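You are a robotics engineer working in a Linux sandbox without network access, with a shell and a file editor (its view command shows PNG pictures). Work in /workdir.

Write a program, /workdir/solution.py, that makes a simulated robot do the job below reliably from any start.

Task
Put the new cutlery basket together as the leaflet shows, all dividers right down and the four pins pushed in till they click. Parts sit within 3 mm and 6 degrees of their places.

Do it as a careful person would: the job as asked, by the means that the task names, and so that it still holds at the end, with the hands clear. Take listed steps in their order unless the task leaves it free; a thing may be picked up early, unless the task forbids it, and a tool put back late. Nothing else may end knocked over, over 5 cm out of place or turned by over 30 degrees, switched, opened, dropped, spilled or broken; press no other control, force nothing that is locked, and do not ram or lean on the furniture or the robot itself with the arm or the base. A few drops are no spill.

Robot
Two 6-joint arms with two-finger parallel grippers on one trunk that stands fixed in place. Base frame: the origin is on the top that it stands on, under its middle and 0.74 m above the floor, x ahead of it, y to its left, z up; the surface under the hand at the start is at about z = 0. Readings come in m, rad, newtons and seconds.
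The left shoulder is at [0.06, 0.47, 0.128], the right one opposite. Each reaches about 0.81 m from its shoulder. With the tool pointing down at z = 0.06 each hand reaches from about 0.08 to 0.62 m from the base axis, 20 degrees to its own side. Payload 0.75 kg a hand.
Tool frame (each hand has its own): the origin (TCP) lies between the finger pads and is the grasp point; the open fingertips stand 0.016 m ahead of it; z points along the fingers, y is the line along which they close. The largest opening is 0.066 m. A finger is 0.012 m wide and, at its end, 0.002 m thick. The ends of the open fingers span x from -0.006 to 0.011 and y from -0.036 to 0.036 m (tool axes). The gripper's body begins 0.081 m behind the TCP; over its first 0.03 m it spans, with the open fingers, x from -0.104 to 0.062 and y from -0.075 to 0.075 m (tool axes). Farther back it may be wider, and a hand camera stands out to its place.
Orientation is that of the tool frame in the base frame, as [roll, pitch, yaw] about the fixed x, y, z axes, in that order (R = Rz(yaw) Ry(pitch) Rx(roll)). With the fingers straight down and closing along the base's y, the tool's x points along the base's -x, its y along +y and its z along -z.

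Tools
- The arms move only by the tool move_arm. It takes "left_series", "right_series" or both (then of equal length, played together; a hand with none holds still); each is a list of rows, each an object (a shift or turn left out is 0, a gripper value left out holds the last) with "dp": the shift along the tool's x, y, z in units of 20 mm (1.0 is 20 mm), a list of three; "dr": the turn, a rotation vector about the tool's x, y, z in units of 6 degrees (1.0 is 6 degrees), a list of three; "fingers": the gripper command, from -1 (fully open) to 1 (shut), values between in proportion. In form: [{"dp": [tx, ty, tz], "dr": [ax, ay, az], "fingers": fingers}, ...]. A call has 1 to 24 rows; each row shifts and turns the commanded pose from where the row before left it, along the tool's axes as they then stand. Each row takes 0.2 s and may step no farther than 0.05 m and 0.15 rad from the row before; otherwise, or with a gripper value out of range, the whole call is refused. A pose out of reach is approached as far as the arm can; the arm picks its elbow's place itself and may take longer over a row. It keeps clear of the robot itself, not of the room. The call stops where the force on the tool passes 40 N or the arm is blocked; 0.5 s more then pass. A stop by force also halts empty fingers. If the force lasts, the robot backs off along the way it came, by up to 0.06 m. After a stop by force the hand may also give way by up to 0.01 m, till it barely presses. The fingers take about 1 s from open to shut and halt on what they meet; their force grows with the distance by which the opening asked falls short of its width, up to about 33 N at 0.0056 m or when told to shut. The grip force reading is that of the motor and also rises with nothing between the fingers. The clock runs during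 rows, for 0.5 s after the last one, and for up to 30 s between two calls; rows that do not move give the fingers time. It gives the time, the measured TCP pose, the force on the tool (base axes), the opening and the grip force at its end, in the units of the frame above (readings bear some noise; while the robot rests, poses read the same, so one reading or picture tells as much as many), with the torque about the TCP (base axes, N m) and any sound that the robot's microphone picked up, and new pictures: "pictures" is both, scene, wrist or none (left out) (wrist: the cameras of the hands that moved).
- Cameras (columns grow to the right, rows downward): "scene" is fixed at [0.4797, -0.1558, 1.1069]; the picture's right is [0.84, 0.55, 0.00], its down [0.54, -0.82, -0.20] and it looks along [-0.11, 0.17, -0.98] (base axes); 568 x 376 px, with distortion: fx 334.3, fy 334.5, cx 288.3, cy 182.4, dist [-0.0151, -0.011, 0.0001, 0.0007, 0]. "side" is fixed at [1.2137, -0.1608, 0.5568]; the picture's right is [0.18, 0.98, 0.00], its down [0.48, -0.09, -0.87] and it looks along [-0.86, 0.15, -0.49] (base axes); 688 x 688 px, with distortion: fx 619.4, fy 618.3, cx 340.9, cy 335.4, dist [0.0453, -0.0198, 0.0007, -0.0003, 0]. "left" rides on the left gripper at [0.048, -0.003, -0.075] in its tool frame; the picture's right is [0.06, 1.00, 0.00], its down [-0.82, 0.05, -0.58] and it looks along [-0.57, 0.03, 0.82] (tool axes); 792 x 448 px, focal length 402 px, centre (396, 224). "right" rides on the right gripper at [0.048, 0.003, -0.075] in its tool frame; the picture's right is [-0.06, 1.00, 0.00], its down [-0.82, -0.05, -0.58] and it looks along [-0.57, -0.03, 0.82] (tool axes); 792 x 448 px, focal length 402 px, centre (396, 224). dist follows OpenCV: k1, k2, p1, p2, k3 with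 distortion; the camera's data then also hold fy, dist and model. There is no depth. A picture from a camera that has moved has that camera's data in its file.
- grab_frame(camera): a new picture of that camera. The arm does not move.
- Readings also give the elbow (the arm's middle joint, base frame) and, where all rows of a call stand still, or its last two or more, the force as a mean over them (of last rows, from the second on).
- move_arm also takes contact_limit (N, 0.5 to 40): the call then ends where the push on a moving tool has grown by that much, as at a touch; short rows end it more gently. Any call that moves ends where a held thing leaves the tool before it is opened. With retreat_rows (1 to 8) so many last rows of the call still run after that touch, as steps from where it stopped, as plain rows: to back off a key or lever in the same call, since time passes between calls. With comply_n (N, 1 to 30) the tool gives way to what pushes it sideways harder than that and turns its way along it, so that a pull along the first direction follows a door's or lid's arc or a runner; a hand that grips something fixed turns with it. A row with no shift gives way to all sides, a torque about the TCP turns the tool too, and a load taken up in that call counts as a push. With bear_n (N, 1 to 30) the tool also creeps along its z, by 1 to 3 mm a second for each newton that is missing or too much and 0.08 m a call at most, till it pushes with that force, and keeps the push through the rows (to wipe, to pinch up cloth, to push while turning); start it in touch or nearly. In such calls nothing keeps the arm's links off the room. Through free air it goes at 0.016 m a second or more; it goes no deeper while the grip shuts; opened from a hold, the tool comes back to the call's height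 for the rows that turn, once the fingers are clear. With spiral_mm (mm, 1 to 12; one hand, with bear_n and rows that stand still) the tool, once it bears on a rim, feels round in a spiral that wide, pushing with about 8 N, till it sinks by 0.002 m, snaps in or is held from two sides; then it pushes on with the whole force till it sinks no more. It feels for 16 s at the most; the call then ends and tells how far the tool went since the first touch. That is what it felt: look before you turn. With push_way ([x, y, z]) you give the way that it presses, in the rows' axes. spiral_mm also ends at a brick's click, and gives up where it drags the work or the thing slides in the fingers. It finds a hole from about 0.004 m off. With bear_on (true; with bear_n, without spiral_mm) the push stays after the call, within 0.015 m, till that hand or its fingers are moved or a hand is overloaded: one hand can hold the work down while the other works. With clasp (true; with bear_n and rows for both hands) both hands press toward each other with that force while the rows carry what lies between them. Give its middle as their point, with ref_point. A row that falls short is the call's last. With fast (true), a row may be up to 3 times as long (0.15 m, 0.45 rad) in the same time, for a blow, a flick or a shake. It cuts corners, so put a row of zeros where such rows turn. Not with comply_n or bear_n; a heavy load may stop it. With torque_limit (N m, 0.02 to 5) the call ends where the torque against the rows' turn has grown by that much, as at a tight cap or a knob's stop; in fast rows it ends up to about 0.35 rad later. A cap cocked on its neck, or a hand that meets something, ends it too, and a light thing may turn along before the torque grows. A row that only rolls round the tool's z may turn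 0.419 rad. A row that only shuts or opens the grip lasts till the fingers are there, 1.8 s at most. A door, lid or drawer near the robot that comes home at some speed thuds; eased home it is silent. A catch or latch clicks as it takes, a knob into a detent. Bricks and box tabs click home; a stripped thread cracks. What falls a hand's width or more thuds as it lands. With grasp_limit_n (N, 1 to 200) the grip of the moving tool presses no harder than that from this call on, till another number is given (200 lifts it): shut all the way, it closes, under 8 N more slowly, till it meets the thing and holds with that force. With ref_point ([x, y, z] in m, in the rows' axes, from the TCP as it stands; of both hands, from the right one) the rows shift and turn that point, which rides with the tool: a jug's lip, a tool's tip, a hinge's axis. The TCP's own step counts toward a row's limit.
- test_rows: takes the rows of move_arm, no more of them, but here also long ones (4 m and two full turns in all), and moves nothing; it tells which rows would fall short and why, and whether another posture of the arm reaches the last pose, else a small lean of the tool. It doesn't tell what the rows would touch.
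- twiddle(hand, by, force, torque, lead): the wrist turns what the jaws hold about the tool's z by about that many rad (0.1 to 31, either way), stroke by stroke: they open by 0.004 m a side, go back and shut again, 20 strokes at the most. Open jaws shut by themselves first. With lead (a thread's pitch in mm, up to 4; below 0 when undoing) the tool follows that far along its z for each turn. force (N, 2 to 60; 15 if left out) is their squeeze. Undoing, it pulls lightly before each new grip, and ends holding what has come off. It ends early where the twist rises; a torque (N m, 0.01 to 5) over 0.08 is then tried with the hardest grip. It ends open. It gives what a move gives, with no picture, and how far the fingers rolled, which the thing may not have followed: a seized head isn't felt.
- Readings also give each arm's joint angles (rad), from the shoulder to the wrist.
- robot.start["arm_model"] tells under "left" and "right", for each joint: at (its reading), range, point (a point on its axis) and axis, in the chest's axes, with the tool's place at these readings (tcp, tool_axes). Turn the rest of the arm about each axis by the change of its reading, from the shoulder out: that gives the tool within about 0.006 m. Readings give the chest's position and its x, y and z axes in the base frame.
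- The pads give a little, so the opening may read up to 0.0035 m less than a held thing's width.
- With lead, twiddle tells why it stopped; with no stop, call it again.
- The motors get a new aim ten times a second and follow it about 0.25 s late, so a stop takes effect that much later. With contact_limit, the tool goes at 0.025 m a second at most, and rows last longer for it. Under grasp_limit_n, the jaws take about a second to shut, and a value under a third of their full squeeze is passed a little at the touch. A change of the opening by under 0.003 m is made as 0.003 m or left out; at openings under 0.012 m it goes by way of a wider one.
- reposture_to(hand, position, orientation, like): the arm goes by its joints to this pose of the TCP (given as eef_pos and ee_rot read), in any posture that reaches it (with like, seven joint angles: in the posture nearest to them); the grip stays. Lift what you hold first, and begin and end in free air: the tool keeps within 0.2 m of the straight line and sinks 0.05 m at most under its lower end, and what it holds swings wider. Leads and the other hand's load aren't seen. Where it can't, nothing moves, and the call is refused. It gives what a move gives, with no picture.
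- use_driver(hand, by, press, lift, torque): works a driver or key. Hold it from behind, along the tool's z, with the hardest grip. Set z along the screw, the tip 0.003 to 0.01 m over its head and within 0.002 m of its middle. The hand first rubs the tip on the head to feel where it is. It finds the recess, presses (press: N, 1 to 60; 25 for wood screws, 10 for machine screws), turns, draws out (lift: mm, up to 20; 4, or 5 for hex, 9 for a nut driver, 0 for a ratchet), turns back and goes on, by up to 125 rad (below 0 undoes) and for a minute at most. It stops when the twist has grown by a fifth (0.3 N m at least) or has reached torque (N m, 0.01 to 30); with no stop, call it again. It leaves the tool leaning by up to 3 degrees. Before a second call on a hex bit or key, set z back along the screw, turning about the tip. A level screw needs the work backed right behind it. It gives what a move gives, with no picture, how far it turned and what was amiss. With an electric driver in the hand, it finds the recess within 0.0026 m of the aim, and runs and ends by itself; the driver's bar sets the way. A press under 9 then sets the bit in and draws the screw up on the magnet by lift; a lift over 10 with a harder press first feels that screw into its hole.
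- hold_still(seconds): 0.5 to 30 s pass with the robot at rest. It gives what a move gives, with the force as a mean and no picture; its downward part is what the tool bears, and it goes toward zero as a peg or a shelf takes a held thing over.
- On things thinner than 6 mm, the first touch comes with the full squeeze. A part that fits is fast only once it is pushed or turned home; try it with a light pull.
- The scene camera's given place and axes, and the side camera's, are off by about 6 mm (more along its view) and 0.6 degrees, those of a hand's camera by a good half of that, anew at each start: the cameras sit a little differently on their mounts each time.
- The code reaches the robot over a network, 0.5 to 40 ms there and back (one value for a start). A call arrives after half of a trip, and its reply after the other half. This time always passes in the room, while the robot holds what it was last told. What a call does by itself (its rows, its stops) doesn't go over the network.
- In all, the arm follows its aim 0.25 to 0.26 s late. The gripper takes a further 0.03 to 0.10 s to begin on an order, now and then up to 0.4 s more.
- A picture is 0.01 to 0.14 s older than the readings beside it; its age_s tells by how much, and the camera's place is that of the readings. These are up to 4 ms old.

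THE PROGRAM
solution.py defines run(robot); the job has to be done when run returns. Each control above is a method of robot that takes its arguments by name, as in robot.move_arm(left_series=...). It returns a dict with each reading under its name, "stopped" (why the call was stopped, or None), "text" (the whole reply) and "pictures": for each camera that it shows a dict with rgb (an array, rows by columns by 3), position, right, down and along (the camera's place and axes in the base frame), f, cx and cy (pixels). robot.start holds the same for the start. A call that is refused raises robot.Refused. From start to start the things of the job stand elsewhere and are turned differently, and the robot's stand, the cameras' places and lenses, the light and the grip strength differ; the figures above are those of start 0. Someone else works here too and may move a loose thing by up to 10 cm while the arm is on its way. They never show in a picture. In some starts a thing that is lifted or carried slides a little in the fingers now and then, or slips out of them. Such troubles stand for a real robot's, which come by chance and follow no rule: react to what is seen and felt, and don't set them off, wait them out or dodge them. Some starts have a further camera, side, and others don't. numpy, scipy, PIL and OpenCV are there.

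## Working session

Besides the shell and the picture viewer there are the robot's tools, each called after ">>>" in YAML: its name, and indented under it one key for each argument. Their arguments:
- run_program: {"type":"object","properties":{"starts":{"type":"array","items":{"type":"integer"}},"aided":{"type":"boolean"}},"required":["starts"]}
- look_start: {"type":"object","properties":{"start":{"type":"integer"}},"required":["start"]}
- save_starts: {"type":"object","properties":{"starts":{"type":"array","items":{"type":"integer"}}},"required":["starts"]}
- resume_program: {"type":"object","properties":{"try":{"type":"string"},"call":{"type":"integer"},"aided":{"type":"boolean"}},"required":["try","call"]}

Start 0 reads:
t: 0.0
left_eef_pos: [0.3153, 0.1603, 0.233]
left_ee_rot: [3.126, -0.014, 3.138]
left_force: [0.4, -0.8, -0.2]
left_moment: [0.0, -0.03, -0.04]
left_finger_gap: 0.0659
left_grip_force: 0.1
left_joint angles: [0.881, 0.159, 0.0, 1.354, 0.0, 1.651, 0.876]
left_elbow: [0.127, 0.388, 0.4152]
right_eef_pos: [0.3278, -0.1283, 0.2757]
right_ee_rot: [-3.126, -0.012, -3.133]
right_force: [-0.1, -0.1, 0.4]
right_moment: [-0.02, 0.02, -0.01]
right_finger_gap: 0.0659
right_grip_force: 0.0
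right_joint angles: [0.906, 0.314, 0.0, 0.986, 0.0, 1.862, 0.895]
right_elbow: [0.152, -0.353, 0.395]
chest position: [0.0, 0.0, 0.1279]
chest axes: [[1.0, 0.0, 0.0], [0.0, 1.0, 0.0], [0.0, 0.0, 1.0]]
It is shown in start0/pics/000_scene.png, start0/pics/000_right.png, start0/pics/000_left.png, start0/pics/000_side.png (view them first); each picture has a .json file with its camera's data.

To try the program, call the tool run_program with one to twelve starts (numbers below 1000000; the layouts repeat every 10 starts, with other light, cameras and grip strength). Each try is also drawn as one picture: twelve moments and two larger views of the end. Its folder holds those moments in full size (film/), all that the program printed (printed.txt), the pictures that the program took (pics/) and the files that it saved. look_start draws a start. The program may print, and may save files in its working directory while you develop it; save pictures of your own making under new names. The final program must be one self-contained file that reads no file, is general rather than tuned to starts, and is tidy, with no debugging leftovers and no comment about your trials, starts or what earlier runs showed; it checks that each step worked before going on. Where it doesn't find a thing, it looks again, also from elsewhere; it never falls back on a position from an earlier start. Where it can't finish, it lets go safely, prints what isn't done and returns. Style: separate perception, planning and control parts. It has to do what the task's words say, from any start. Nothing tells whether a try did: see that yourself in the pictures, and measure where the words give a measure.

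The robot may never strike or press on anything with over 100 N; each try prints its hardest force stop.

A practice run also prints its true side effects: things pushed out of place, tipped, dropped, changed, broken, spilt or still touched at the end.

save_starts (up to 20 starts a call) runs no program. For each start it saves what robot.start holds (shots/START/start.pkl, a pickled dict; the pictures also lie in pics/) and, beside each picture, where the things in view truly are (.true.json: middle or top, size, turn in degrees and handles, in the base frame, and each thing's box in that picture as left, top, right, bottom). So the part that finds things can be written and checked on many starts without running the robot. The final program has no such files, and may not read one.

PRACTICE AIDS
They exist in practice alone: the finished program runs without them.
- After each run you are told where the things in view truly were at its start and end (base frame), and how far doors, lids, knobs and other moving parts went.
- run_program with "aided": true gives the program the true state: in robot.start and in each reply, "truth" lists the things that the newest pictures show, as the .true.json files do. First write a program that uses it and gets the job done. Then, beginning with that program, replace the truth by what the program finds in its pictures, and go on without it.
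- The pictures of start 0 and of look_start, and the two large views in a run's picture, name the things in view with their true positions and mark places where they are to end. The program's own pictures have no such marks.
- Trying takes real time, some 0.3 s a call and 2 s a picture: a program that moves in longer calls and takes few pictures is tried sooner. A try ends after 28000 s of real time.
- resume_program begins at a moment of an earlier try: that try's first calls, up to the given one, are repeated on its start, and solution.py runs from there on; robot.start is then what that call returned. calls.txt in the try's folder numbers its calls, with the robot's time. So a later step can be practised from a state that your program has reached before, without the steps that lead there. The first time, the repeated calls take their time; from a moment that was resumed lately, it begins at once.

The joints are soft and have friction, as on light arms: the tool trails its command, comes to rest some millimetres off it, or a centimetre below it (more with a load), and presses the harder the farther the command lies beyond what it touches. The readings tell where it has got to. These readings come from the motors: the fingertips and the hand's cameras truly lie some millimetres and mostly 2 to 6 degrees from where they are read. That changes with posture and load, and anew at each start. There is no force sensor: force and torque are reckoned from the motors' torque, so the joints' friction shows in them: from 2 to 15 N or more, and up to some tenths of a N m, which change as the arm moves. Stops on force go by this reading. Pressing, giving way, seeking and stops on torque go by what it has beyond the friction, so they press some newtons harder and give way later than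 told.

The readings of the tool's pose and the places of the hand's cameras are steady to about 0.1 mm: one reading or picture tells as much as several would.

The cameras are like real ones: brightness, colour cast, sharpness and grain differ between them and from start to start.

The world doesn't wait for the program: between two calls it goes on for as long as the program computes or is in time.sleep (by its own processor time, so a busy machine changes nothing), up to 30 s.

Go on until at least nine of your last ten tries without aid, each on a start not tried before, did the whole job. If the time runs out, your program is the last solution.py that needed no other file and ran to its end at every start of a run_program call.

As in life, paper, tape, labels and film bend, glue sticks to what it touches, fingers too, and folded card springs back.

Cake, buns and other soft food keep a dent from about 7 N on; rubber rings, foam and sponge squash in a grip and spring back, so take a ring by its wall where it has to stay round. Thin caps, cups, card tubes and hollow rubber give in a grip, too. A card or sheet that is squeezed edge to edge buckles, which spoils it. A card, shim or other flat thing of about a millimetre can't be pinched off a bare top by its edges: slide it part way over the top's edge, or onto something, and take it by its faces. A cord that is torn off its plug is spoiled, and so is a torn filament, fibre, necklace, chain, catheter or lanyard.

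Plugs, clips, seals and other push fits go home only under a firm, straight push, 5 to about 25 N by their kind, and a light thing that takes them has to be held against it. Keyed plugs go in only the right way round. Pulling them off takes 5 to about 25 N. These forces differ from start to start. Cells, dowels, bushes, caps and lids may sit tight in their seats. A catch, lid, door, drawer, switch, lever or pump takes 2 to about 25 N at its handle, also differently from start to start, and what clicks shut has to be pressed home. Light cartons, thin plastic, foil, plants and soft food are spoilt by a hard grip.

```bash
cd /workdir; ls -laR . | head -60; cat start0/pics/*.json | head -150; nproc; free -g; python3 -V
```

```text
.:
total 16
drwxr-xr-x  4 agent agent 4096 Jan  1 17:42 .
drwxr-xr-x 22 root  root  4096 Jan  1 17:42 ..
drwxr-xr-x  2 agent agent 4096 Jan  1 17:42 pics
drwxr-xr-x  3 agent agent 4096 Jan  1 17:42 start0

./pics:
total 8
drwxr-xr-x 2 agent agent 4096 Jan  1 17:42 .
drwxr-xr-x 4 agent agent 4096 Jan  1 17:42 ..

./start0:
total 12
drwxr-xr-x 3 agent agent 4096 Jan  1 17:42 .
drwxr-xr-x 4 agent agent 4096 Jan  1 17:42 ..
drwxr-xr-x 2 agent agent 4096 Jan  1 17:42 pics

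./start0/pics:
total 2212
drwxr-xr-x 2 agent agent   4096 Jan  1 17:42 .
drwxr-xr-x 3 agent agent   4096 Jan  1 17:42 ..
-rw-r--r-- 1 agent agent    198 Jan  1  1970 000_left.json
-rw-r--r-- 1 agent agent 634836 Jan  1  1970 000_left.png
-rw-r--r-- 1 agent agent    198 Jan  1  1970 000_right.json
-rw-r--r-- 1 agent agent 552020 Jan  1  1970 000_right.png
-rw-r--r-- 1 agent agent    276 Jan  1  1970 000_scene.json
-rw-r--r-- 1 agent agent 348581 Jan  1  1970 000_scene.png
-rw-r--r-- 1 agent agent    275 Jan  1  1970 000_side.json
-rw-r--r-- 1 agent agent 700161 Jan  1  1970 000_side.png
{"position": [0.2682, 0.1558, 0.3075], "right": [-0.0575, 0.9982, 0.0163], "down": [0.8247, 0.0383, 0.5644], "along": [0.5627, 0.0459, -0.8254], "f": 401.8, "cx": 396.0, "cy": 224.0, "age_s": 0.017}{"position": [0.2816, -0.1244, 0.351], "right": [0.0489, 0.9987, -0.017], "down": [0.8243, -0.0308, 0.5653], "along": [0.564, -0.0416, -0.8247], "f": 401.8, "cx": 396.0, "cy": 224.0, "age_s": 0.021}{"position": [0.4797, -0.1558, 1.1069], "right": [0.8362, 0.5484, 0.0], "down": [0.5375, -0.8197, -0.1981], "along": [-0.1086, 0.1657, -0.9802], "f": 334.3, "cx": 288.3, "cy": 182.4, "fy": 334.5, "dist": [-0.0151, -0.011, 0.0001, 0.0007, 0], "model": "radial", "age_s": 0.085}{"position": [1.2137, -0.1608, 0.5568], "right": [0.1761, 0.9844, 0.0], "down": [0.4808, -0.086, -0.8726], "along": [-0.859, 0.1537, -0.4884], "f": 619.4, "cx": 340.9, "cy": 335.4, "fy": 618.3, "dist": [0.0453, -0.0198, 0.0007, -0.0003, 0], "model": "radial", "age_s": 0.117}2
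               total        used        free      shared  buff/cache   available
Mem:               3           0           3           0           0           3
Swap:              0           0           0
Python 3.13.15
```

View /workdir/start0/pics/000_scene.png

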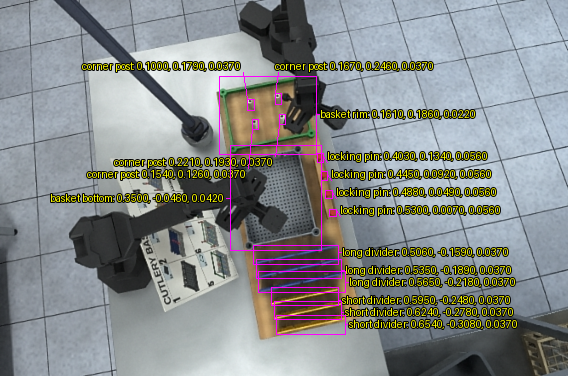

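View /workdir/start0/pics/000_right.png

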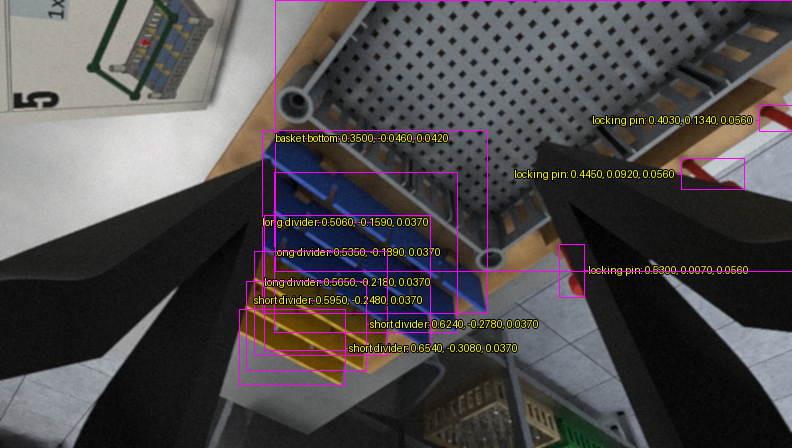

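View /workdir/start0/pics/000_left.png

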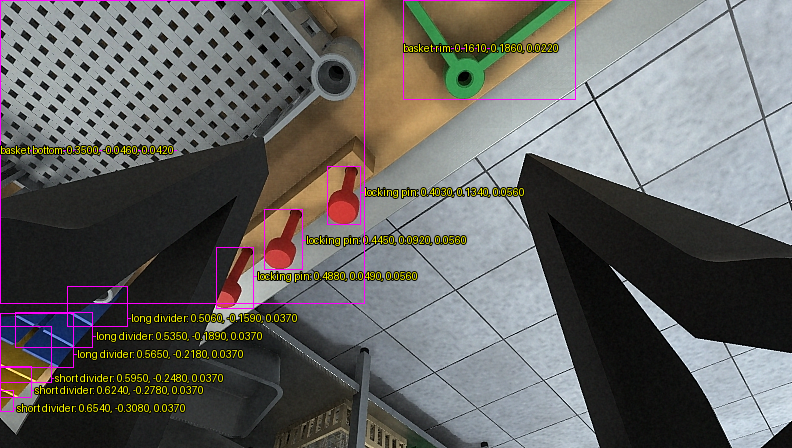

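View /workdir/start0/pics/000_side.png

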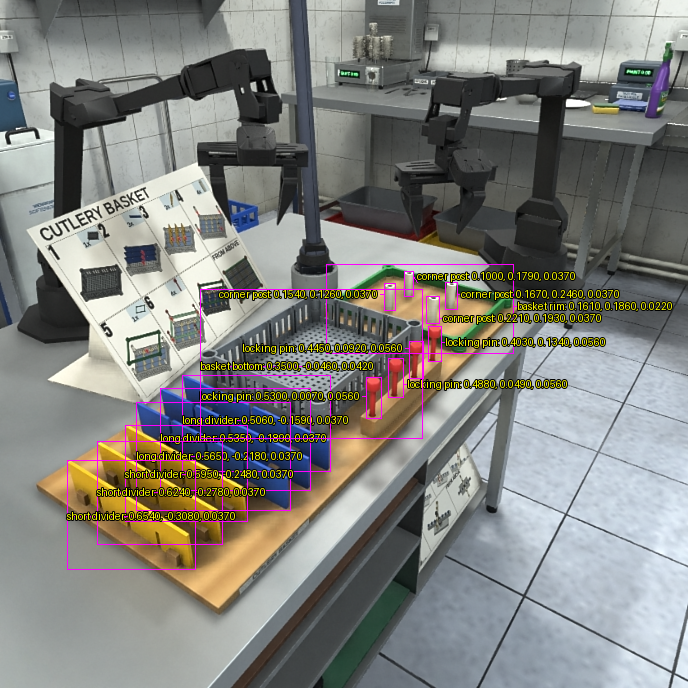

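>>> save_starts:
  starts: [0,1,2,3,4,5,6,7,8,9,10,11,12,13,14,15,16,17,18,19]

```text
shots/0: start.pkl, pics/000_scene.true.json, pics/000_right.true.json, pics/000_left.true.json, pics/000_side.true.json
shots/1: start.pkl, pics/000_scene.true.json, pics/000_right.true.json, pics/000_left.true.json, pics/000_side.true.json
shots/2: start.pkl, pics/000_scene.true.json, pics/000_right.true.json, pics/000_left.true.json, pics/000_side.true.json
shots/3: start.pkl, pics/000_scene.true.json, pics/000_right.true.json, pics/000_left.true.json, pics/000_side.true.json
shots/4: start.pkl, pics/000_scene.true.json, pics/000_right.true.json, pics/000_left.true.json, pics/000_side.true.json
start 5: the simulator could not run this start; take another
shots/6: start.pkl, pics/000_scene.true.json, pics/000_right.true.json, pics/000_left.true.json, pics/000_side.true.json
shots/7: start.pkl, pics/000_scene.true.json, pics/000_right.true.json, pics/000_left.true.json, pics/000_side.true.json
shots/8: start.pkl, pics/000_scene.true.json, pics/000_right.true.json, pics/000_left.true.json, pics/000_side.true.json
shots/9: start.pkl, pics/000_scene.true.json, pics/000_right.true.json, pics/000_left.true.json, pics/000_side.true.json
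shots/10: start.pkl, pics/000_scene.true.json, pics/000_right.true.json, pics/000_left.true.json, pics/000_side.true.json
start 11: the simulator could not run this start; take another
start 12: the simulator could not run this start; take another
shots/13: start.pkl, pics/000_scene.true.json, pics/000_right.true.json, pics/000_left.true.json, pics/000_side.true.json
shots/14: start.pkl, pics/000_scene.true.json, pics/000_right.true.json, pics/000_left.true.json, pics/000_side.true.json
shots/15: start.pkl, pics/000_scene.true.json, pics/000_right.true.json, pics/000_left.true.json, pics/000_side.true.json
shots/16: start.pkl, pics/000_scene.true.json, pics/000_right.true.json, pics/000_left.true.json, pics/000_side.true.json
start 17: the simulator could not run this start; take another
shots/18: start.pkl, pics/000_scene.true.json, pics/000_right.true.json, pics/000_left.true.json, pics/000_side.true.json
start 19: the simulator could not run this start; take another
```

```bash
cd /workdir; ls -R shots/0; python3 -c "
import pickle,json
d=pickle.load(open('shots/0/start.pkl','rb'))
for k,v in d.items():
    if k=='pictures':
        for c,p in v.items(): print(c,{a:(b if a!='rgb' else b.shape) for a,b in p.items()})
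    else: print(k,v)
"; cat shots/0/pics/000_side.true.json; pip list 2>/dev/null; which gcc g++ cc
```

```text
shots/0:
pics
start.pkl

shots/0/pics:
000_left.json
000_left.png
000_left.true.json
000_right.json
000_right.png
000_right.true.json
000_scene.json
000_scene.png
000_scene.true.json
000_side.json
000_side.png
000_side.true.json
stopped None
text t: 0.0
left_eef_pos: [0.3153, 0.1603, 0.233]
left_ee_rot: [3.126, -0.014, 3.138]
left_force: [0.4, -0.8, -0.2]
left_moment: [0.0, -0.03, -0.04]
left_finger_gap: 0.0659
left_grip_force: 0.1
left_joint angles: [0.881, 0.159, 0.0, 1.354, 0.0, 1.651, 0.876]
left_elbow: [0.127, 0.388, 0.4152]
right_eef_pos: [0.3278, -0.1283, 0.2757]
right_ee_rot: [-3.126, -0.012, -3.133]
right_force: [-0.1, -0.1, 0.4]
right_moment: [-0.02, 0.02, -0.01]
right_finger_gap: 0.0659
right_grip_force: 0.0
right_joint angles: [0.906, 0.314, 0.0, 0.986, 0.0, 1.862, 0.895]
right_elbow: [0.152, -0.353, 0.395]
chest position: [0.0, 0.0, 0.1279]
chest axes: [[1.0, 0.0, 0.0], [0.0, 1.0, 0.0], [0.0, 0.0, 1.0]]
t 0.0
left_eef_pos [0.3153, 0.1603, 0.233]
left_ee_rot [3.126, -0.014, 3.138]
left_force [0.4, -0.8, -0.2]
left_moment [0.0, -0.03, -0.04]
left_finger_gap 0.0659
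left_grip_force 0.1
left_joint angles [0.881, 0.159, 0.0, 1.354, 0.0, 1.651, 0.876]
left_elbow [0.127, 0.388, 0.4152]
right_eef_pos [0.3278, -0.1283, 0.2757]
right_ee_rot [-3.126, -0.012, -3.133]
right_force [-0.1, -0.1, 0.4]
right_moment [-0.02, 0.02, -0.01]
right_finger_gap 0.0659
right_grip_force 0.0
right_joint angles [0.906, 0.314, 0.0, 0.986, 0.0, 1.862, 0.895]
right_elbow [0.152, -0.353, 0.395]
chest position [0.0, 0.0, 0.1279]
chest axes [[1.0, 0.0, 0.0], [0.0, 1.0, 0.0], [0.0, 0.0, 1.0]]
scene {'position': array([ 0.4797, -0.1558,  1.1069]), 'right': array([0.8362, 0.5484, 0.    ]), 'down': array([ 0.5375, -0.8197, -0.1981]), 'along': array([-0.1086,  0.1657, -0.9802]), 'f': 334.3, 'cx': 288.3, 'cy': 182.4, 'fy': 334.5, 'dist': array([-0.0151, -0.011 ,  0.0001,  0.0007,  0.    ]), 'model': 'radial', 'age_s': 0.085, 'rgb': (376, 568, 3)}
right {'position': array([ 0.2816, -0.1244,  0.351 ]), 'right': array([ 0.0489,  0.9987, -0.017 ]), 'down': array([ 0.8243, -0.0308,  0.5653]), 'along': array([ 0.564 , -0.0416, -0.8247]), 'f': 401.8, 'cx': 396.0, 'cy': 224.0, 'age_s': 0.021, 'rgb': (448, 792, 3)}
left {'position': array([0.2682, 0.1558, 0.3075]), 'right': array([-0.0575,  0.9982,  0.0163]), 'down': array([0.8247, 0.0383, 0.5644]), 'along': array([ 0.5627,  0.0459, -0.8254]), 'f': 401.8, 'cx': 396.0, 'cy': 224.0, 'age_s': 0.017, 'rgb': (448, 792, 3)}
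side {'position': array([ 1.2137, -0.1608,  0.5568]), 'right': array([0.1761, 0.9844, 0.    ]), 'down': array([ 0.4808, -0.086 , -0.8726]), 'along': array([-0.859 ,  0.1537, -0.4884]), 'f': 619.4, 'cx': 340.9, 'cy': 335.4, 'fy': 618.3, 'dist': array([ 0.0453, -0.0198,  0.0007, -0.0003,  0.    ]), 'model': 'radial', 'age_s': 0.117, 'rgb': (688, 688, 3)}
arm_model {'left': {'at': [0.88087, 0.15813, 0.00017, 1.35385, 0.00087, 1.65091, 0.87685], 'range': [[-3.05433, 3.05433], [-1.81514, 1.22173], [0.0, 0.0], [0.03491, 3.10669], [-3.05433, 3.05433], [-1.8326, 2.19911], [-3.05433, 3.05433]], 'point': [[0.06, 0.47, -0.048], [0.06, 0.47, 0.0], [0.06, 0.47, 0.0], [0.1275, 0.3882, 0.2869], [0.2546, 0.2342, 0.2987], [0.3181, 0.1572, 0.3046], [0.3166, 0.1589, 0.1999]], 'axis': [[0.0, 0.0, -1.0], [0.7713, 0.6365, 0.0], [0.0, 0.0, 0.0], [0.7713, 0.6365, 0.0], [-0.6354, 0.77, -0.0589], [0.7713, 0.6364, -0.0008], [0.0141, -0.0158, 0.9998]], 'slides': [False, False, False, False, False, False, False], 'tcp': [0.3154, 0.1604, 0.1049], 'tool_axes': [[-0.9999, 0.0031, 0.0133], [0.0033, 0.9999, 0.0157], [-0.0133, 0.0158, -0.9998]]}, 'right': {'at': [0.906, 0.31329, 0.0, 0.98663, -0.00017, 1.86262, 0.8957], 'range': [[-3.05433, 3.05433], [-1.81514, 1.22173], [0.0, 0.0], [0.03491, 3.10669], [-3.05433, 3.05433], [-1.8326, 2.19911], [-3.05433, 3.05433]], 'point': [[0.06, -0.47, -0.048], [0.06, -0.47, 0.0], [0.06, -0.47, 0.0], [0.152, -0.3526, 0.2671], [0.2708, -0.201, 0.3206], [0.3303, -0.1251, 0.3474], [0.3289, -0.1269, 0.2427]], 'axis': [[0.0, 0.0, 1.0], [-0.7871, 0.6168, 0.0], [0.0, 0.0, 0.0], [-0.7871, 0.6168, 0.0], [0.5943, 0.7584, 0.2676], [-0.7871, 0.6169, -0.0001], [-0.0128, -0.0165, -0.9998]], 'slides': [False, False, False, False, False, False, False], 'tcp': [0.3278, -0.1284, 0.1477],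 'tool_axes': [[-0.9999, -0.0095, 0.0122], [-0.0097, 0.9998, -0.0164], [-0.012, -0.0165, -0.9998]]}}
{"time_s": 0.0, "things": [{"name": "long divider", "centre": [0.506, -0.159, 0.037], "size": [0.264, 0.004, 0.05], "yaw": -135.0, "tilt": 0, "foot_top_z": [0.012, 0.062], "box": [182, 375, 330, 471]}, {"name": "long divider", "centre": [0.535, -0.189, 0.037], "size": [0.264, 0.004, 0.05], "yaw": -135.0, "tilt": 0, "foot_top_z": [0.012, 0.062], "box": [160, 388, 310, 490]}, {"name": "long divider", "centre": [0.565, -0.218, 0.037], "size": [0.264, 0.004, 0.05], "yaw": -135.0, "tilt": 0, "foot_top_z": [0.012, 0.062], "box": [136, 402, 290, 510]}, {"name": "short divider", "centre": [0.595, -0.248, 0.037], "size": [0.204, 0.004, 0.05], "yaw": -135.0, "tilt": 0, "foot_top_z": [0.012, 0.062], "box": [125, 425, 247, 521]}, {"name": "short divider", "centre": [0.624, -0.278, 0.037], "size": [0.204, 0.004, 0.05], "yaw": -135.0, "tilt": 0, "foot_top_z": [0.012, 0.062], "box": [97, 441, 222, 544]}, {"name": "short divider", "centre": [0.654, -0.308, 0.037], "size": [0.204, 0.004, 0.05], "yaw": -135.0, "tilt": 0, "foot_top_z": [0.012, 0.062], "box": [67, 460, 195, 569]}, {"name": "basket rim", "centre": [0.161, 0.186, 0.022], "size": [0.297, 0.237, 0.02], "yaw": -135.0, "tilt": 0, "foot_top_z": [0.012, 0.032], "box": [326, 264, 513, 353]}, {"name": "corner post", "centre": [0.221, 0.193, 0.037], "size": [0.018, 0.018, 0.05], "yaw": 135.0, "tilt": 0, "foot_top_z": [0.012, 0.062], "box": [426, 296, 439, 323]}, {"name": "corner post", "centre": [0.154, 0.126, 0.037], "size": [0.018, 0.018, 0.05], "yaw": 135.0, "tilt": 0, "foot_top_z": [0.012, 0.062], "box": [384, 283, 395, 310]}, {"name": "corner post", "centre": [0.167, 0.246, 0.037], "size": [0.018, 0.018, 0.05], "yaw": 135.0, "tilt":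 0, "foot_top_z": [0.012, 0.062], "box": [445, 282, 457, 309]}, {"name": "corner post", "centre": [0.1, 0.179, 0.037], "size": [0.018, 0.018, 0.05], "yaw": 135.0, "tilt": 0, "foot_top_z": [0.012, 0.062], "box": [404, 271, 413, 296]}, {"name": "locking pin", "centre": [0.53, 0.007, 0.056], "size": [0.02, 0.02, 0.088], "yaw": 135.0, "tilt": 0, "foot_top_z": [0.012, 0.1], "box": [366, 377, 381, 418]}, {"name": "locking pin", "centre": [0.488, 0.049, 0.056], "size": [0.02, 0.02, 0.088], "yaw": 135.0, "tilt": 0, "foot_top_z": [0.012, 0.1], "box": [388, 358, 403, 397]}, {"name": "locking pin", "centre": [0.445, 0.092, 0.056], "size": [0.02, 0.02, 0.088], "yaw": 135.0, "tilt": 0, "foot_top_z": [0.012, 0.1], "box": [409, 341, 423, 378]}, {"name": "locking pin", "centre": [0.403, 0.134, 0.056], "size": [0.02, 0.02, 0.088], "yaw": 135.0, "tilt": 0, "foot_top_z": [0.012, 0.1], "box": [428, 326, 441, 361]}, {"name": "basket bottom", "centre": [0.35, -0.046, 0.042], "size": [0.297, 0.237, 0.06], "yaw": 135.0, "tilt": 0, "foot_top_z": [0.012, 0.072], "box": [200, 289, 422, 438]}]}which: no gcc in (/usr/local/sbin:/usr/local/bin:/usr/sbin:/usr/bin:/sbin:/bin)
which: no g++ in (/usr/local/sbin:/usr/local/bin:/usr/sbin:/usr/bin:/sbin:/bin)
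which: no cc in (/usr/local/sbin:/usr/local/bin:/usr/sbin:/usr/bin:/sbin:/bin)
```

```bash
cd /workdir; python3 -c "
import cv2,numpy as np,glob
ims=[]
for s in [0,1,2,3,4,15,6,7,8,9,10,13]:
    im=cv2.imread(f'shots/{s}/pics/000_scene.png'); print(s,im.shape)
    c=np.zeros((400,600,3),np.uint8); h,w=im.shape[:2]; k=min(400/h,600/w); im=cv2.resize(im,None,fx=k,fy=k); c[:im.shape[0],:im.shape[1]]=im
    cv2.putText(c,str(s),(5,25),0,1,(0,0,255),2); ims.append(c)
cv2.imwrite('/tmp/m.png',np.vstack([np.hstack(ims[i:i+3]) for i in range(0,12,3)]))
"
```

```text
0 (376, 568, 3)
1 (376, 568, 3)
2 (376, 568, 3)
3 (376, 568, 3)
4 (376, 568, 3)
15 (376, 568, 3)
6 (376, 568, 3)
7 (376, 568, 3)
8 (376, 568, 3)
9 (376, 568, 3)
10 (376, 568, 3)
13 (376, 568, 3)
```

View /tmp/m.png

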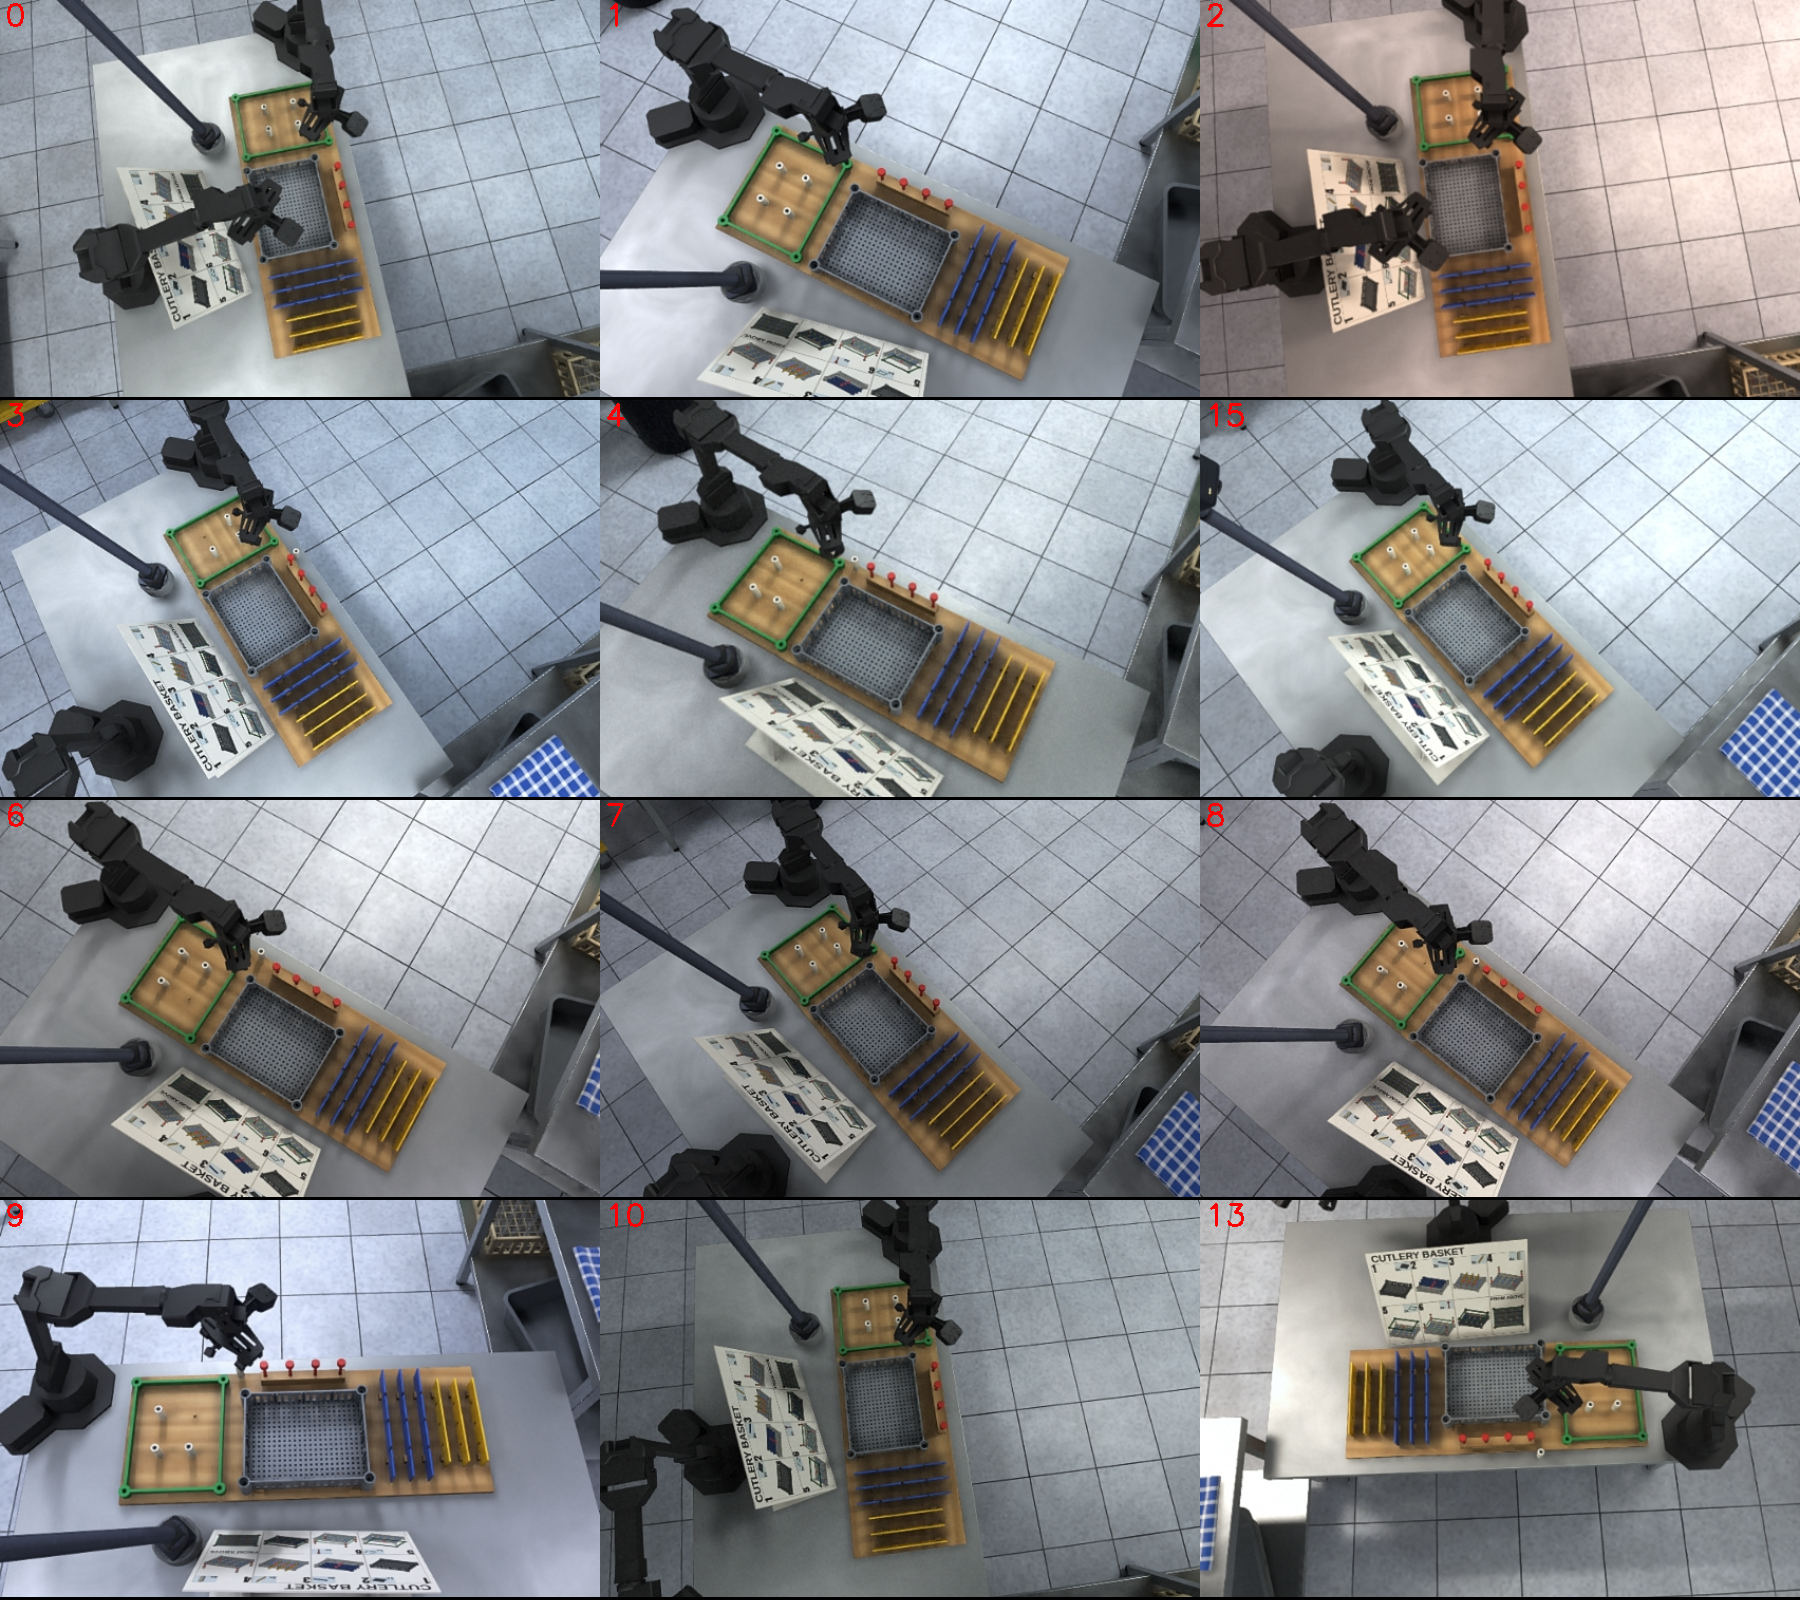

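```bash
cd /workdir; python3 -c "
import pickle,json,os,numpy as np
for s in sorted(map(int,os.listdir('shots'))):
    d=pickle.load(open(f'shots/{s}/start.pkl','rb'))
    print('==',s,list(d['pictures']), 'L',d['left_eef_pos'],d['left_ee_rot'],'R',d['right_eef_pos'],d['right_ee_rot'], d['chest position'], d['arm_model']['left']['point'][0], d['arm_model']['right']['point'][0], 'f',d['pictures']['left']['f'])
    th={}
    for c in d['pictures']:
        for t in json.load(open(f'shots/{s}/pics/000_{c}.true.json'))['things']:
            th[(t['name'],tuple(t['centre']))]=t
    b=[t for t in th.values() if t['name']=='basket bottom'][0]
    print('  basket',b['centre'],b['yaw'])
    a=np.radians(b['yaw']);R=np.array([[np.cos(a),np.sin(a)],[-np.sin(a),np.cos(a)]])
    names=sorted(set(k[0] for k in th))
    for n in names:
        if n=='basket bottom':continue
        print('  ',n,[ (*np.round(R@(np.array(t['centre'][:2])-b['centre'][:2])*1000).astype(int).tolist(),t['centre'][2],round(t['yaw']-b['yaw'])) for t in th.values() if t['name']==n])
"
```

```text
== 0 ['scene', 'right', 'left', 'side'] L [0.3153, 0.1603, 0.233] [3.126, -0.014, 3.138] R [0.3278, -0.1283, 0.2757] [-3.126, -0.012, -3.133] [0.0, 0.0, 0.1279] [0.06, 0.47, -0.048] [0.06, -0.47, -0.048] f 401.8
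  basket [0.35, -0.046, 0.042] 135.0
   basket rim [(298, -30, 0.022, -270)]
   corner post [(260, -78, 0.037, 0), (260, 17, 0.037, 0), (336, -77, 0.037, 0), (336, 18, 0.037, 0)]
   locking pin [(-90, -165, 0.056, 0), (-30, -165, 0.056, 0), (30, -165, 0.056, 0), (90, -165, 0.056, 0)]
   long divider [(-190, -30, 0.037, -270), (-232, -30, 0.037, -270), (-274, -30, 0.037, -270)]
   short divider [(-316, -30, 0.037, -270), (-358, -30, 0.037, -270), (-400, -30, 0.037, -270)]
== 1 ['scene', 'right', 'left', 'side'] L [0.3101, 0.1702, 0.2721] [3.127, -0.012, 3.137] R [0.3288, -0.7151, 0.2504] [3.124, -0.023, 3.136] [0.0, 0.0, 0.128] [0.06, 0.47, -0.048] [0.06, -0.47, -0.048] f 401.8
  basket [0.35, -0.046, 0.042] 135.0
   basket rim [(298, -30, 0.022, -270)]
   corner post [(260, -78, 0.037, 0), (260, 17, 0.037, 0), (336, -77, 0.037, 0), (336, 18, 0.037, 0)]
   locking pin [(-90, -165, 0.056, 0), (-30, -165, 0.056, 0), (30, -165, 0.056, 0), (90, -165, 0.056, 0)]
   long divider [(-190, -30, 0.037, -270), (-232, -30, 0.037, -270), (-274, -30, 0.037, -270)]
   short divider [(-316, -30, 0.037, -270), (-358, -30, 0.037, -270), (-400, -30, 0.037, -270)]
== 2 ['scene', 'right', 'left', 'side'] L [0.3209, 0.1478, 0.2325] [3.124, -0.014, 3.135] R [0.3143, -0.1587, 0.2859] [-3.126, -0.012, -3.133] [-0.0001, 0.0002, 0.128] [0.06, 0.47, -0.048] [0.06, -0.47, -0.048] f 401.8Traceback (most recent call last):
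  File "<string>", line 10, in <module>
    b=[t for t in th.values() if t['name']=='basket bottom'][0]
      ~~~~~~~~~~~~~~~~~~~~~~~~~~~~~~~~~~~~~~~~~~~~~~~~~~~~~~^^^
IndexError: list index out of range
```

```bash
cd /workdir; python3 -c "
import cv2,numpy as np,glob
ims=[]
for s in [1,2,3,4,6,9]:
    im=cv2.imread(f'shots/{s}/pics/000_side.png'); print(s,im.shape)
    ims.append(im)
cv2.imwrite('/tmp/m.png',np.vstack([np.hstack(ims[i:i+3]) for i in range(0,6,3)]))
"
```

```text
1 (688, 688, 3)
2 (688, 688, 3)
3 (688, 688, 3)
4 (688, 688, 3)
6 (688, 688, 3)
9 (688, 688, 3)
```

View /tmp/m.png

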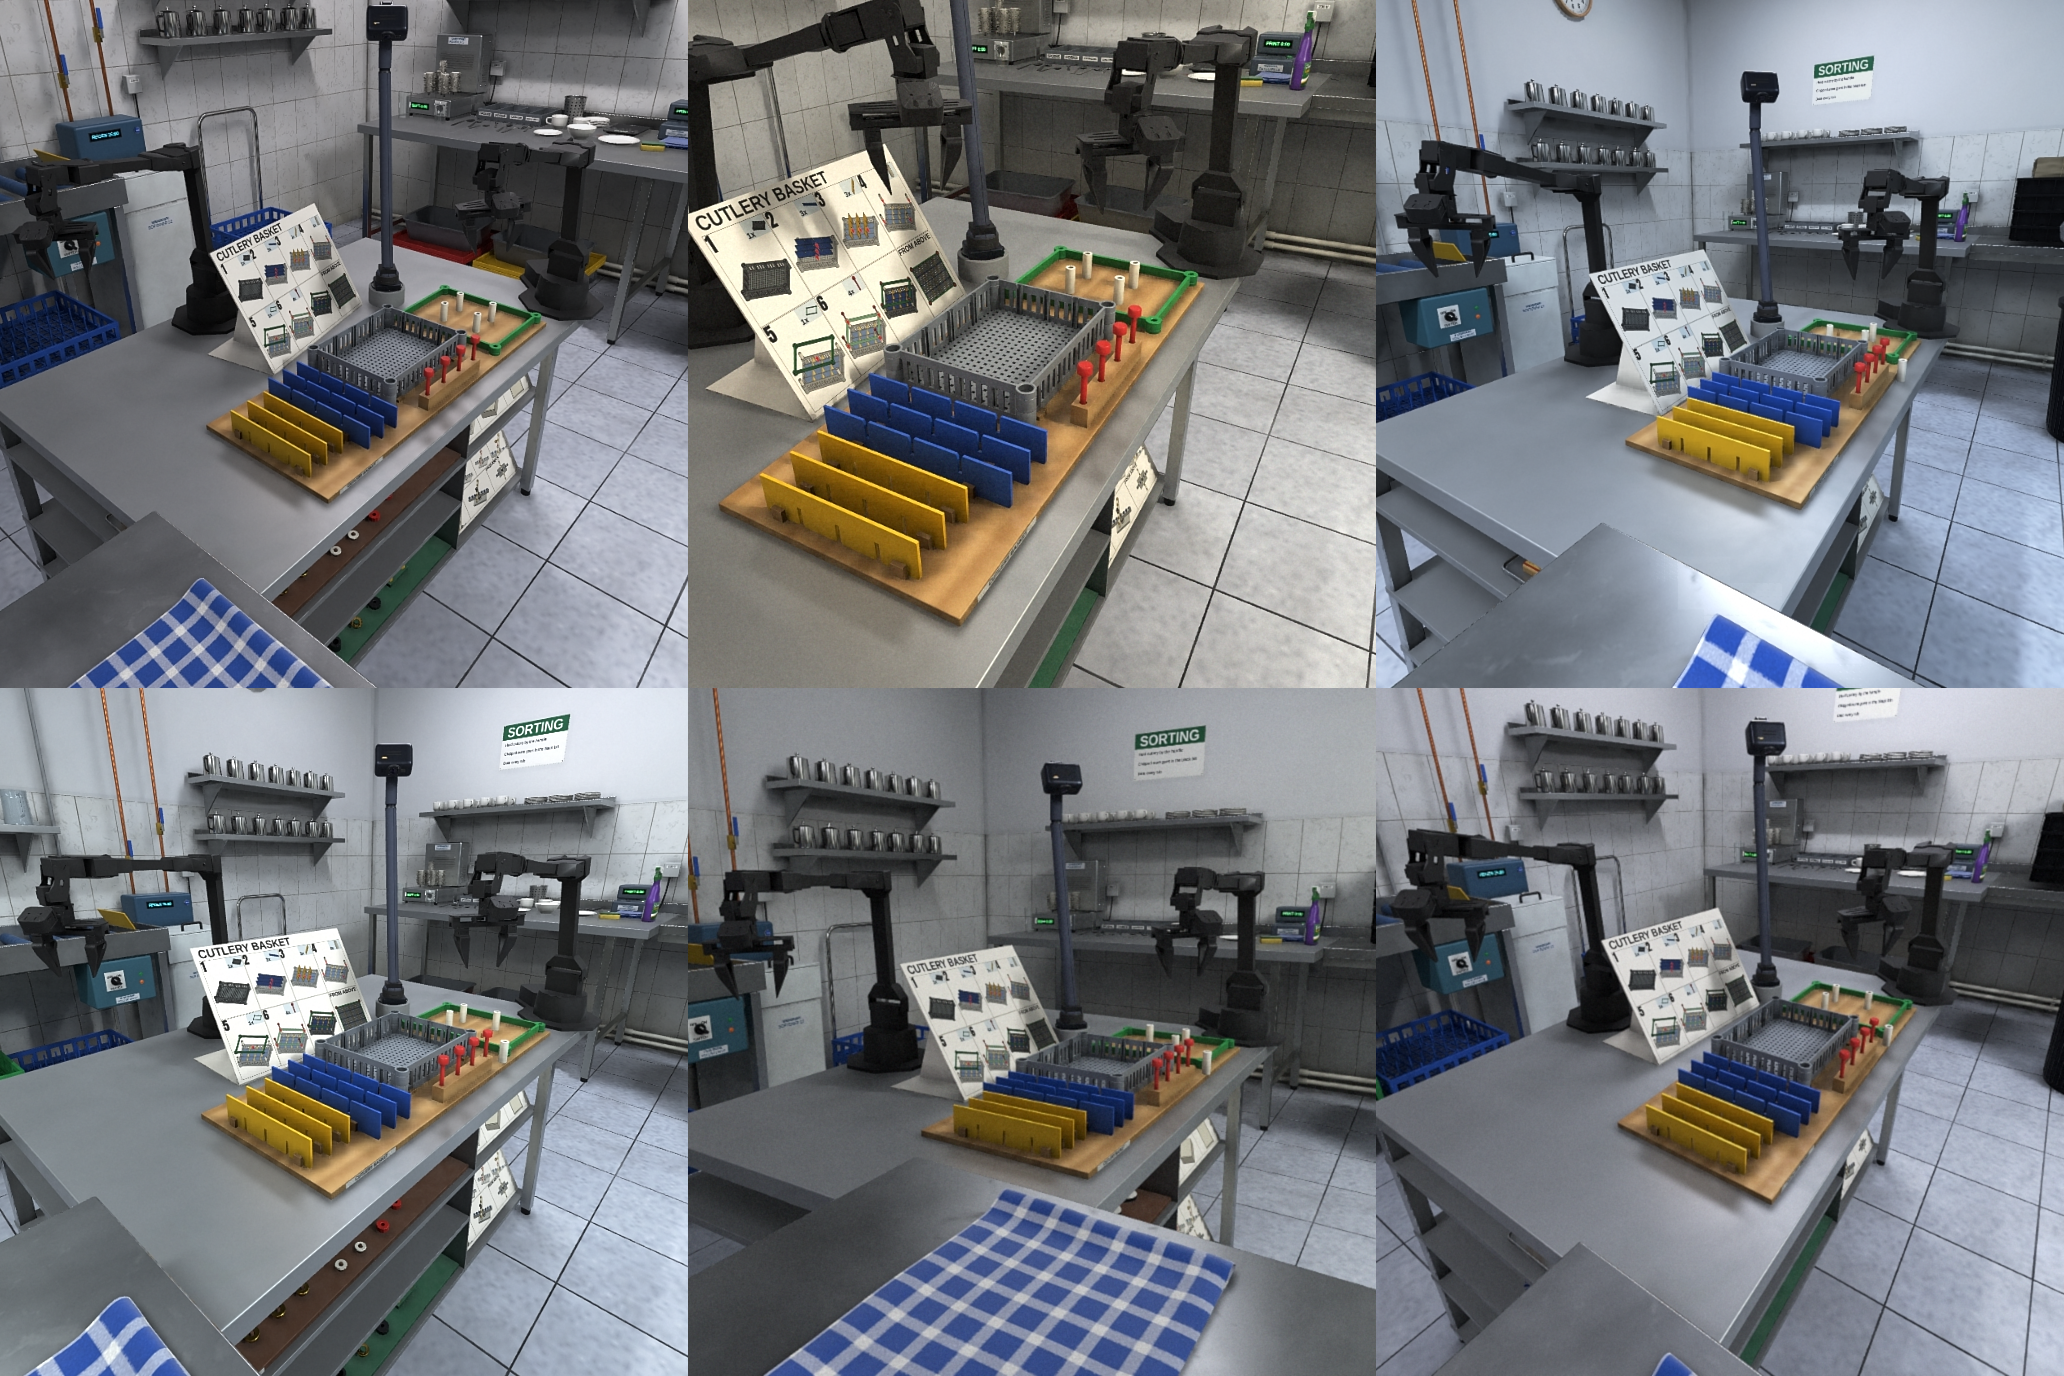

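```bash
cd /workdir; cat > lay.py <<'E'
import pickle,json,os,sys,numpy as np
ss=list(map(int,sys.argv[1:])) or sorted(map(int,os.listdir('shots')))
for s in ss:
    d=pickle.load(open(f'shots/{s}/start.pkl','rb'))
    print('==',s,'side' in d['pictures'], 'L',d['left_eef_pos'],'R',d['right_eef_pos'], d['arm_model']['left']['point'][0], 'f',d['pictures']['left']['f'])
    th={}
    for c in d['pictures']:
        for t in json.load(open(f'shots/{s}/pics/000_{c}.true.json'))['things']:
            th[(t['name'],tuple(t['centre']))]=t
    bb=[t for t in th.values() if t['name']=='basket bottom']
    if not bb:
        print(set(k[0] for k in th)); b={'centre':[.35,-.046,0],'yaw':135}
    else: b=bb[0]
    print('  basket',b['centre'],b['yaw'])
    a=np.radians(b['yaw']);R=np.array([[np.cos(a),np.sin(a)],[-np.sin(a),np.cos(a)]])
    names=sorted(set(k[0] for k in th))
    o=''
    for n in names:
        if n=='basket bottom':continue
        L=[t for t in th.values() if t['name']==n]
        if n!='corner post': L=L[:1]
        o+=' '+n+str([ (*np.round(R@(np.array(t['centre'][:2])-b['centre'][:2])*1000).astype(int).tolist(),t['centre'][2]) for t in L])
    print(o)
E
python3 lay.py
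```

```text
== 0 True L [0.3153, 0.1603, 0.233] R [0.3278, -0.1283, 0.2757] [0.06, 0.47, -0.048] f 401.8
  basket [0.35, -0.046, 0.042] 135.0
 basket rim[(298, -30, 0.022)] corner post[(260, -78, 0.037), (260, 17, 0.037), (336, -77, 0.037), (336, 18, 0.037)] locking pin[(-90, -165, 0.056)] long divider[(-190, -30, 0.037)] short divider[(-316, -30, 0.037)]
== 1 True L [0.3101, 0.1702, 0.2721] R [0.3288, -0.7151, 0.2504] [0.06, 0.47, -0.048] f 401.8
  basket [0.35, -0.046, 0.042] 135.0
 basket rim[(298, -30, 0.022)] corner post[(260, -78, 0.037), (260, 17, 0.037), (336, -77, 0.037), (336, 18, 0.037)] locking pin[(-90, -165, 0.056)] long divider[(-190, -30, 0.037)] short divider[(-316, -30, 0.037)]
== 2 True L [0.3209, 0.1478, 0.2325] R [0.3143, -0.1587, 0.2859] [0.06, 0.47, -0.048] f 401.8
{'short divider', 'corner post', 'cutlery basket leaflet', 'long divider', 'basket rim', 'locking pin'}
  basket [0.35, -0.046, 0] 135
 basket rim[(298, -30, 0.022)] corner post[(260, -78, 0.037), (260, 17, 0.037), (336, -77, 0.037), (336, 18, 0.037)] cutlery basket leaflet[(-47, 264, 0.133)] locking pin[(-90, -165, 0.056)] long divider[(-190, -30, 0.037)] short divider[(-316, -30, 0.037)]
== 3 True L [0.3263, 0.1358, 0.2327] R [0.3295, -0.7151, 0.2751] [0.06, 0.47, -0.048] f 401.8
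  basket [0.35, -0.046, 0.042] 135.0
 basket rim[(298, -30, 0.022)] corner post[(260, -78, 0.037), (260, 17, 0.037), (336, -77, 0.037), (117, -201, 0.025)] locking pin[(-90, -165, 0.056)] long divider[(-190, -30, 0.037)] short divider[(-316, -30, 0.037)]
== 4 True L [0.3217, 0.145, 0.2328] R [0.3282, -0.7143, 0.2225] [0.06, 0.47, -0.048] f 401.8
  basket [0.35, -0.046, 0.042] 135.0
 basket rim[(298, -30, 0.022)] corner post[(151, -179, 0.037), (260, 17, 0.037), (336, -77, 0.037), (336, 18, 0.037)] locking pin[(-90, -165, 0.056)] long divider[(-190, -30, 0.037)] short divider[(-316, -30, 0.037)]
== 6 True L [0.3181, 0.1538, 0.2323] R [0.3285, -0.7146, 0.225] [0.06, 0.47, -0.048] f 401.8
  basket [0.35, -0.046, 0.042] 135.0
 basket rim[(298, -30, 0.022)] corner post[(260, -78, 0.037), (153, -186, 0.037), (336, -77, 0.037), (336, 18, 0.037)] locking pin[(-90, -165, 0.056)] long divider[(-190, -30, 0.037)] short divider[(-316, -30, 0.037)]
== 7 True L [0.3348, 0.1113, 0.232] R [0.3287, -0.7145, 0.2233] [0.06, 0.47, -0.048] f 401.8
  basket [0.35, -0.046, 0.042] 135.0
 basket rim[(298, -30, 0.022)] corner post[(260, -78, 0.037), (260, 17, 0.037), (336, -77, 0.037), (336, 18, 0.037)] locking pin[(-90, -165, 0.056)] long divider[(-190, -30, 0.037)] short divider[(-316, -30, 0.037)]
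== 8 True L [0.3139, 0.1621, 0.2654] R [0.3282, -0.7144, 0.2215] [0.06, 0.47, -0.048] f 401.8
  basket [0.35, -0.046, 0.042] 135.0
 basket rim[(298, -30, 0.022)] corner post[(134, -170, 0.037), (260, 17, 0.037), (336, -77, 0.037), (336, 18, 0.037)] locking pin[(-90, -165, 0.056)] long divider[(-190, -30, 0.037)] short divider[(-316, -30, 0.037)]
== 9 True L [0.3254, 0.1368, 0.2323] R [0.3294, -0.715, 0.2723] [0.06, 0.47, -0.048] f 401.8
  basket [0.35, -0.046, 0.042] 135.0
 basket rim[(298, -30, 0.022)] corner post[(152, -185, 0.037), (260, 17, 0.037), (336, -77, 0.037), (336, 18, 0.037)] locking pin[(-90, -165, 0.056)] long divider[(-190, -30, 0.037)] short divider[(-316, -30, 0.037)]
== 10 True L [0.3267, 0.1341, 0.2321] R [0.3288, -0.7144, 0.2226] [0.06, 0.47, -0.048] f 401.8
  basket [0.35, -0.046, 0.042] 135.0
 basket rim[(298, -30, 0.022)] corner post[(260, -78, 0.037), (260, 17, 0.037), (336, -77, 0.037), (336, 18, 0.037)] locking pin[(-90, -165, 0.056)] long divider[(-190, -30, 0.037)] short divider[(-316, -30, 0.037)]
== 13 True L [0.3299, 0.1262, 0.2321] R [0.3289, -0.7142, 0.2214] [0.06, 0.47, -0.048] f 401.8
  basket [0.35, -0.046, 0.042] 135.0
 basket rim[(298, -30, 0.022)] corner post[(260, -78, 0.037), (260, 17, 0.037), (336, -77, 0.037), (117, -201, 0.025)] locking pin[(-90, -165, 0.056)] long divider[(-190, -30, 0.037)] short divider[(-316, -30, 0.037)]
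== 14 True L [0.3232, 0.1414, 0.2326] R [0.3281, -0.7144, 0.2234] [0.06, 0.47, -0.048] f 401.8
  basket [0.35, -0.046, 0.042] 135.0
 basket rim[(298, -30, 0.022)] corner post[(151, -179, 0.037), (260, 17, 0.037), (336, -77, 0.037), (336, 18, 0.037)] locking pin[(-90, -165, 0.056)] long divider[(-190, -30, 0.037)] short divider[(-316, -30, 0.037)]
== 15 True L [0.3255, 0.1378, 0.2795] R [0.329, -0.7147, 0.2464] [0.06, 0.47, -0.048] f 401.8
  basket [0.35, -0.046, 0.042] 135.0
 basket rim[(298, -30, 0.022)] corner post[(260, -78, 0.037), (260, 17, 0.037), (336, -77, 0.037), (336, 18, 0.037)] locking pin[(-90, -165, 0.056)] long divider[(-190, -30, 0.037)] short divider[(-316, -30, 0.037)]
== 16 True L [0.3094, 0.1702, 0.2324] R [0.3285, -0.7146, 0.2248] [0.06, 0.47, -0.048] f 401.8
  basket [0.35, -0.046, 0.042] 135.0
 basket rim[(298, -30, 0.022)] corner post[(260, -78, 0.037), (153, -186, 0.037), (336, -77, 0.037), (336, 18, 0.037)] locking pin[(-90, -165, 0.056)] long divider[(-190, -30, 0.037)] short divider[(-316, -30, 0.037)]
== 18 True L [0.3289, 0.1298, 0.2702] R [0.3282, -0.7144, 0.2233] [0.06, 0.47, -0.048] f 401.8
  basket [0.35, -0.046, 0.042] 135.0
 basket rim[(298, -30, 0.022)] corner post[(134, -170, 0.037), (260, 17, 0.037), (336, -77, 0.037), (336, 18, 0.037)] locking pin[(-90, -165, 0.056)] long divider[(-190, -30, 0.037)] short divider[(-316, -30, 0.037)]
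```

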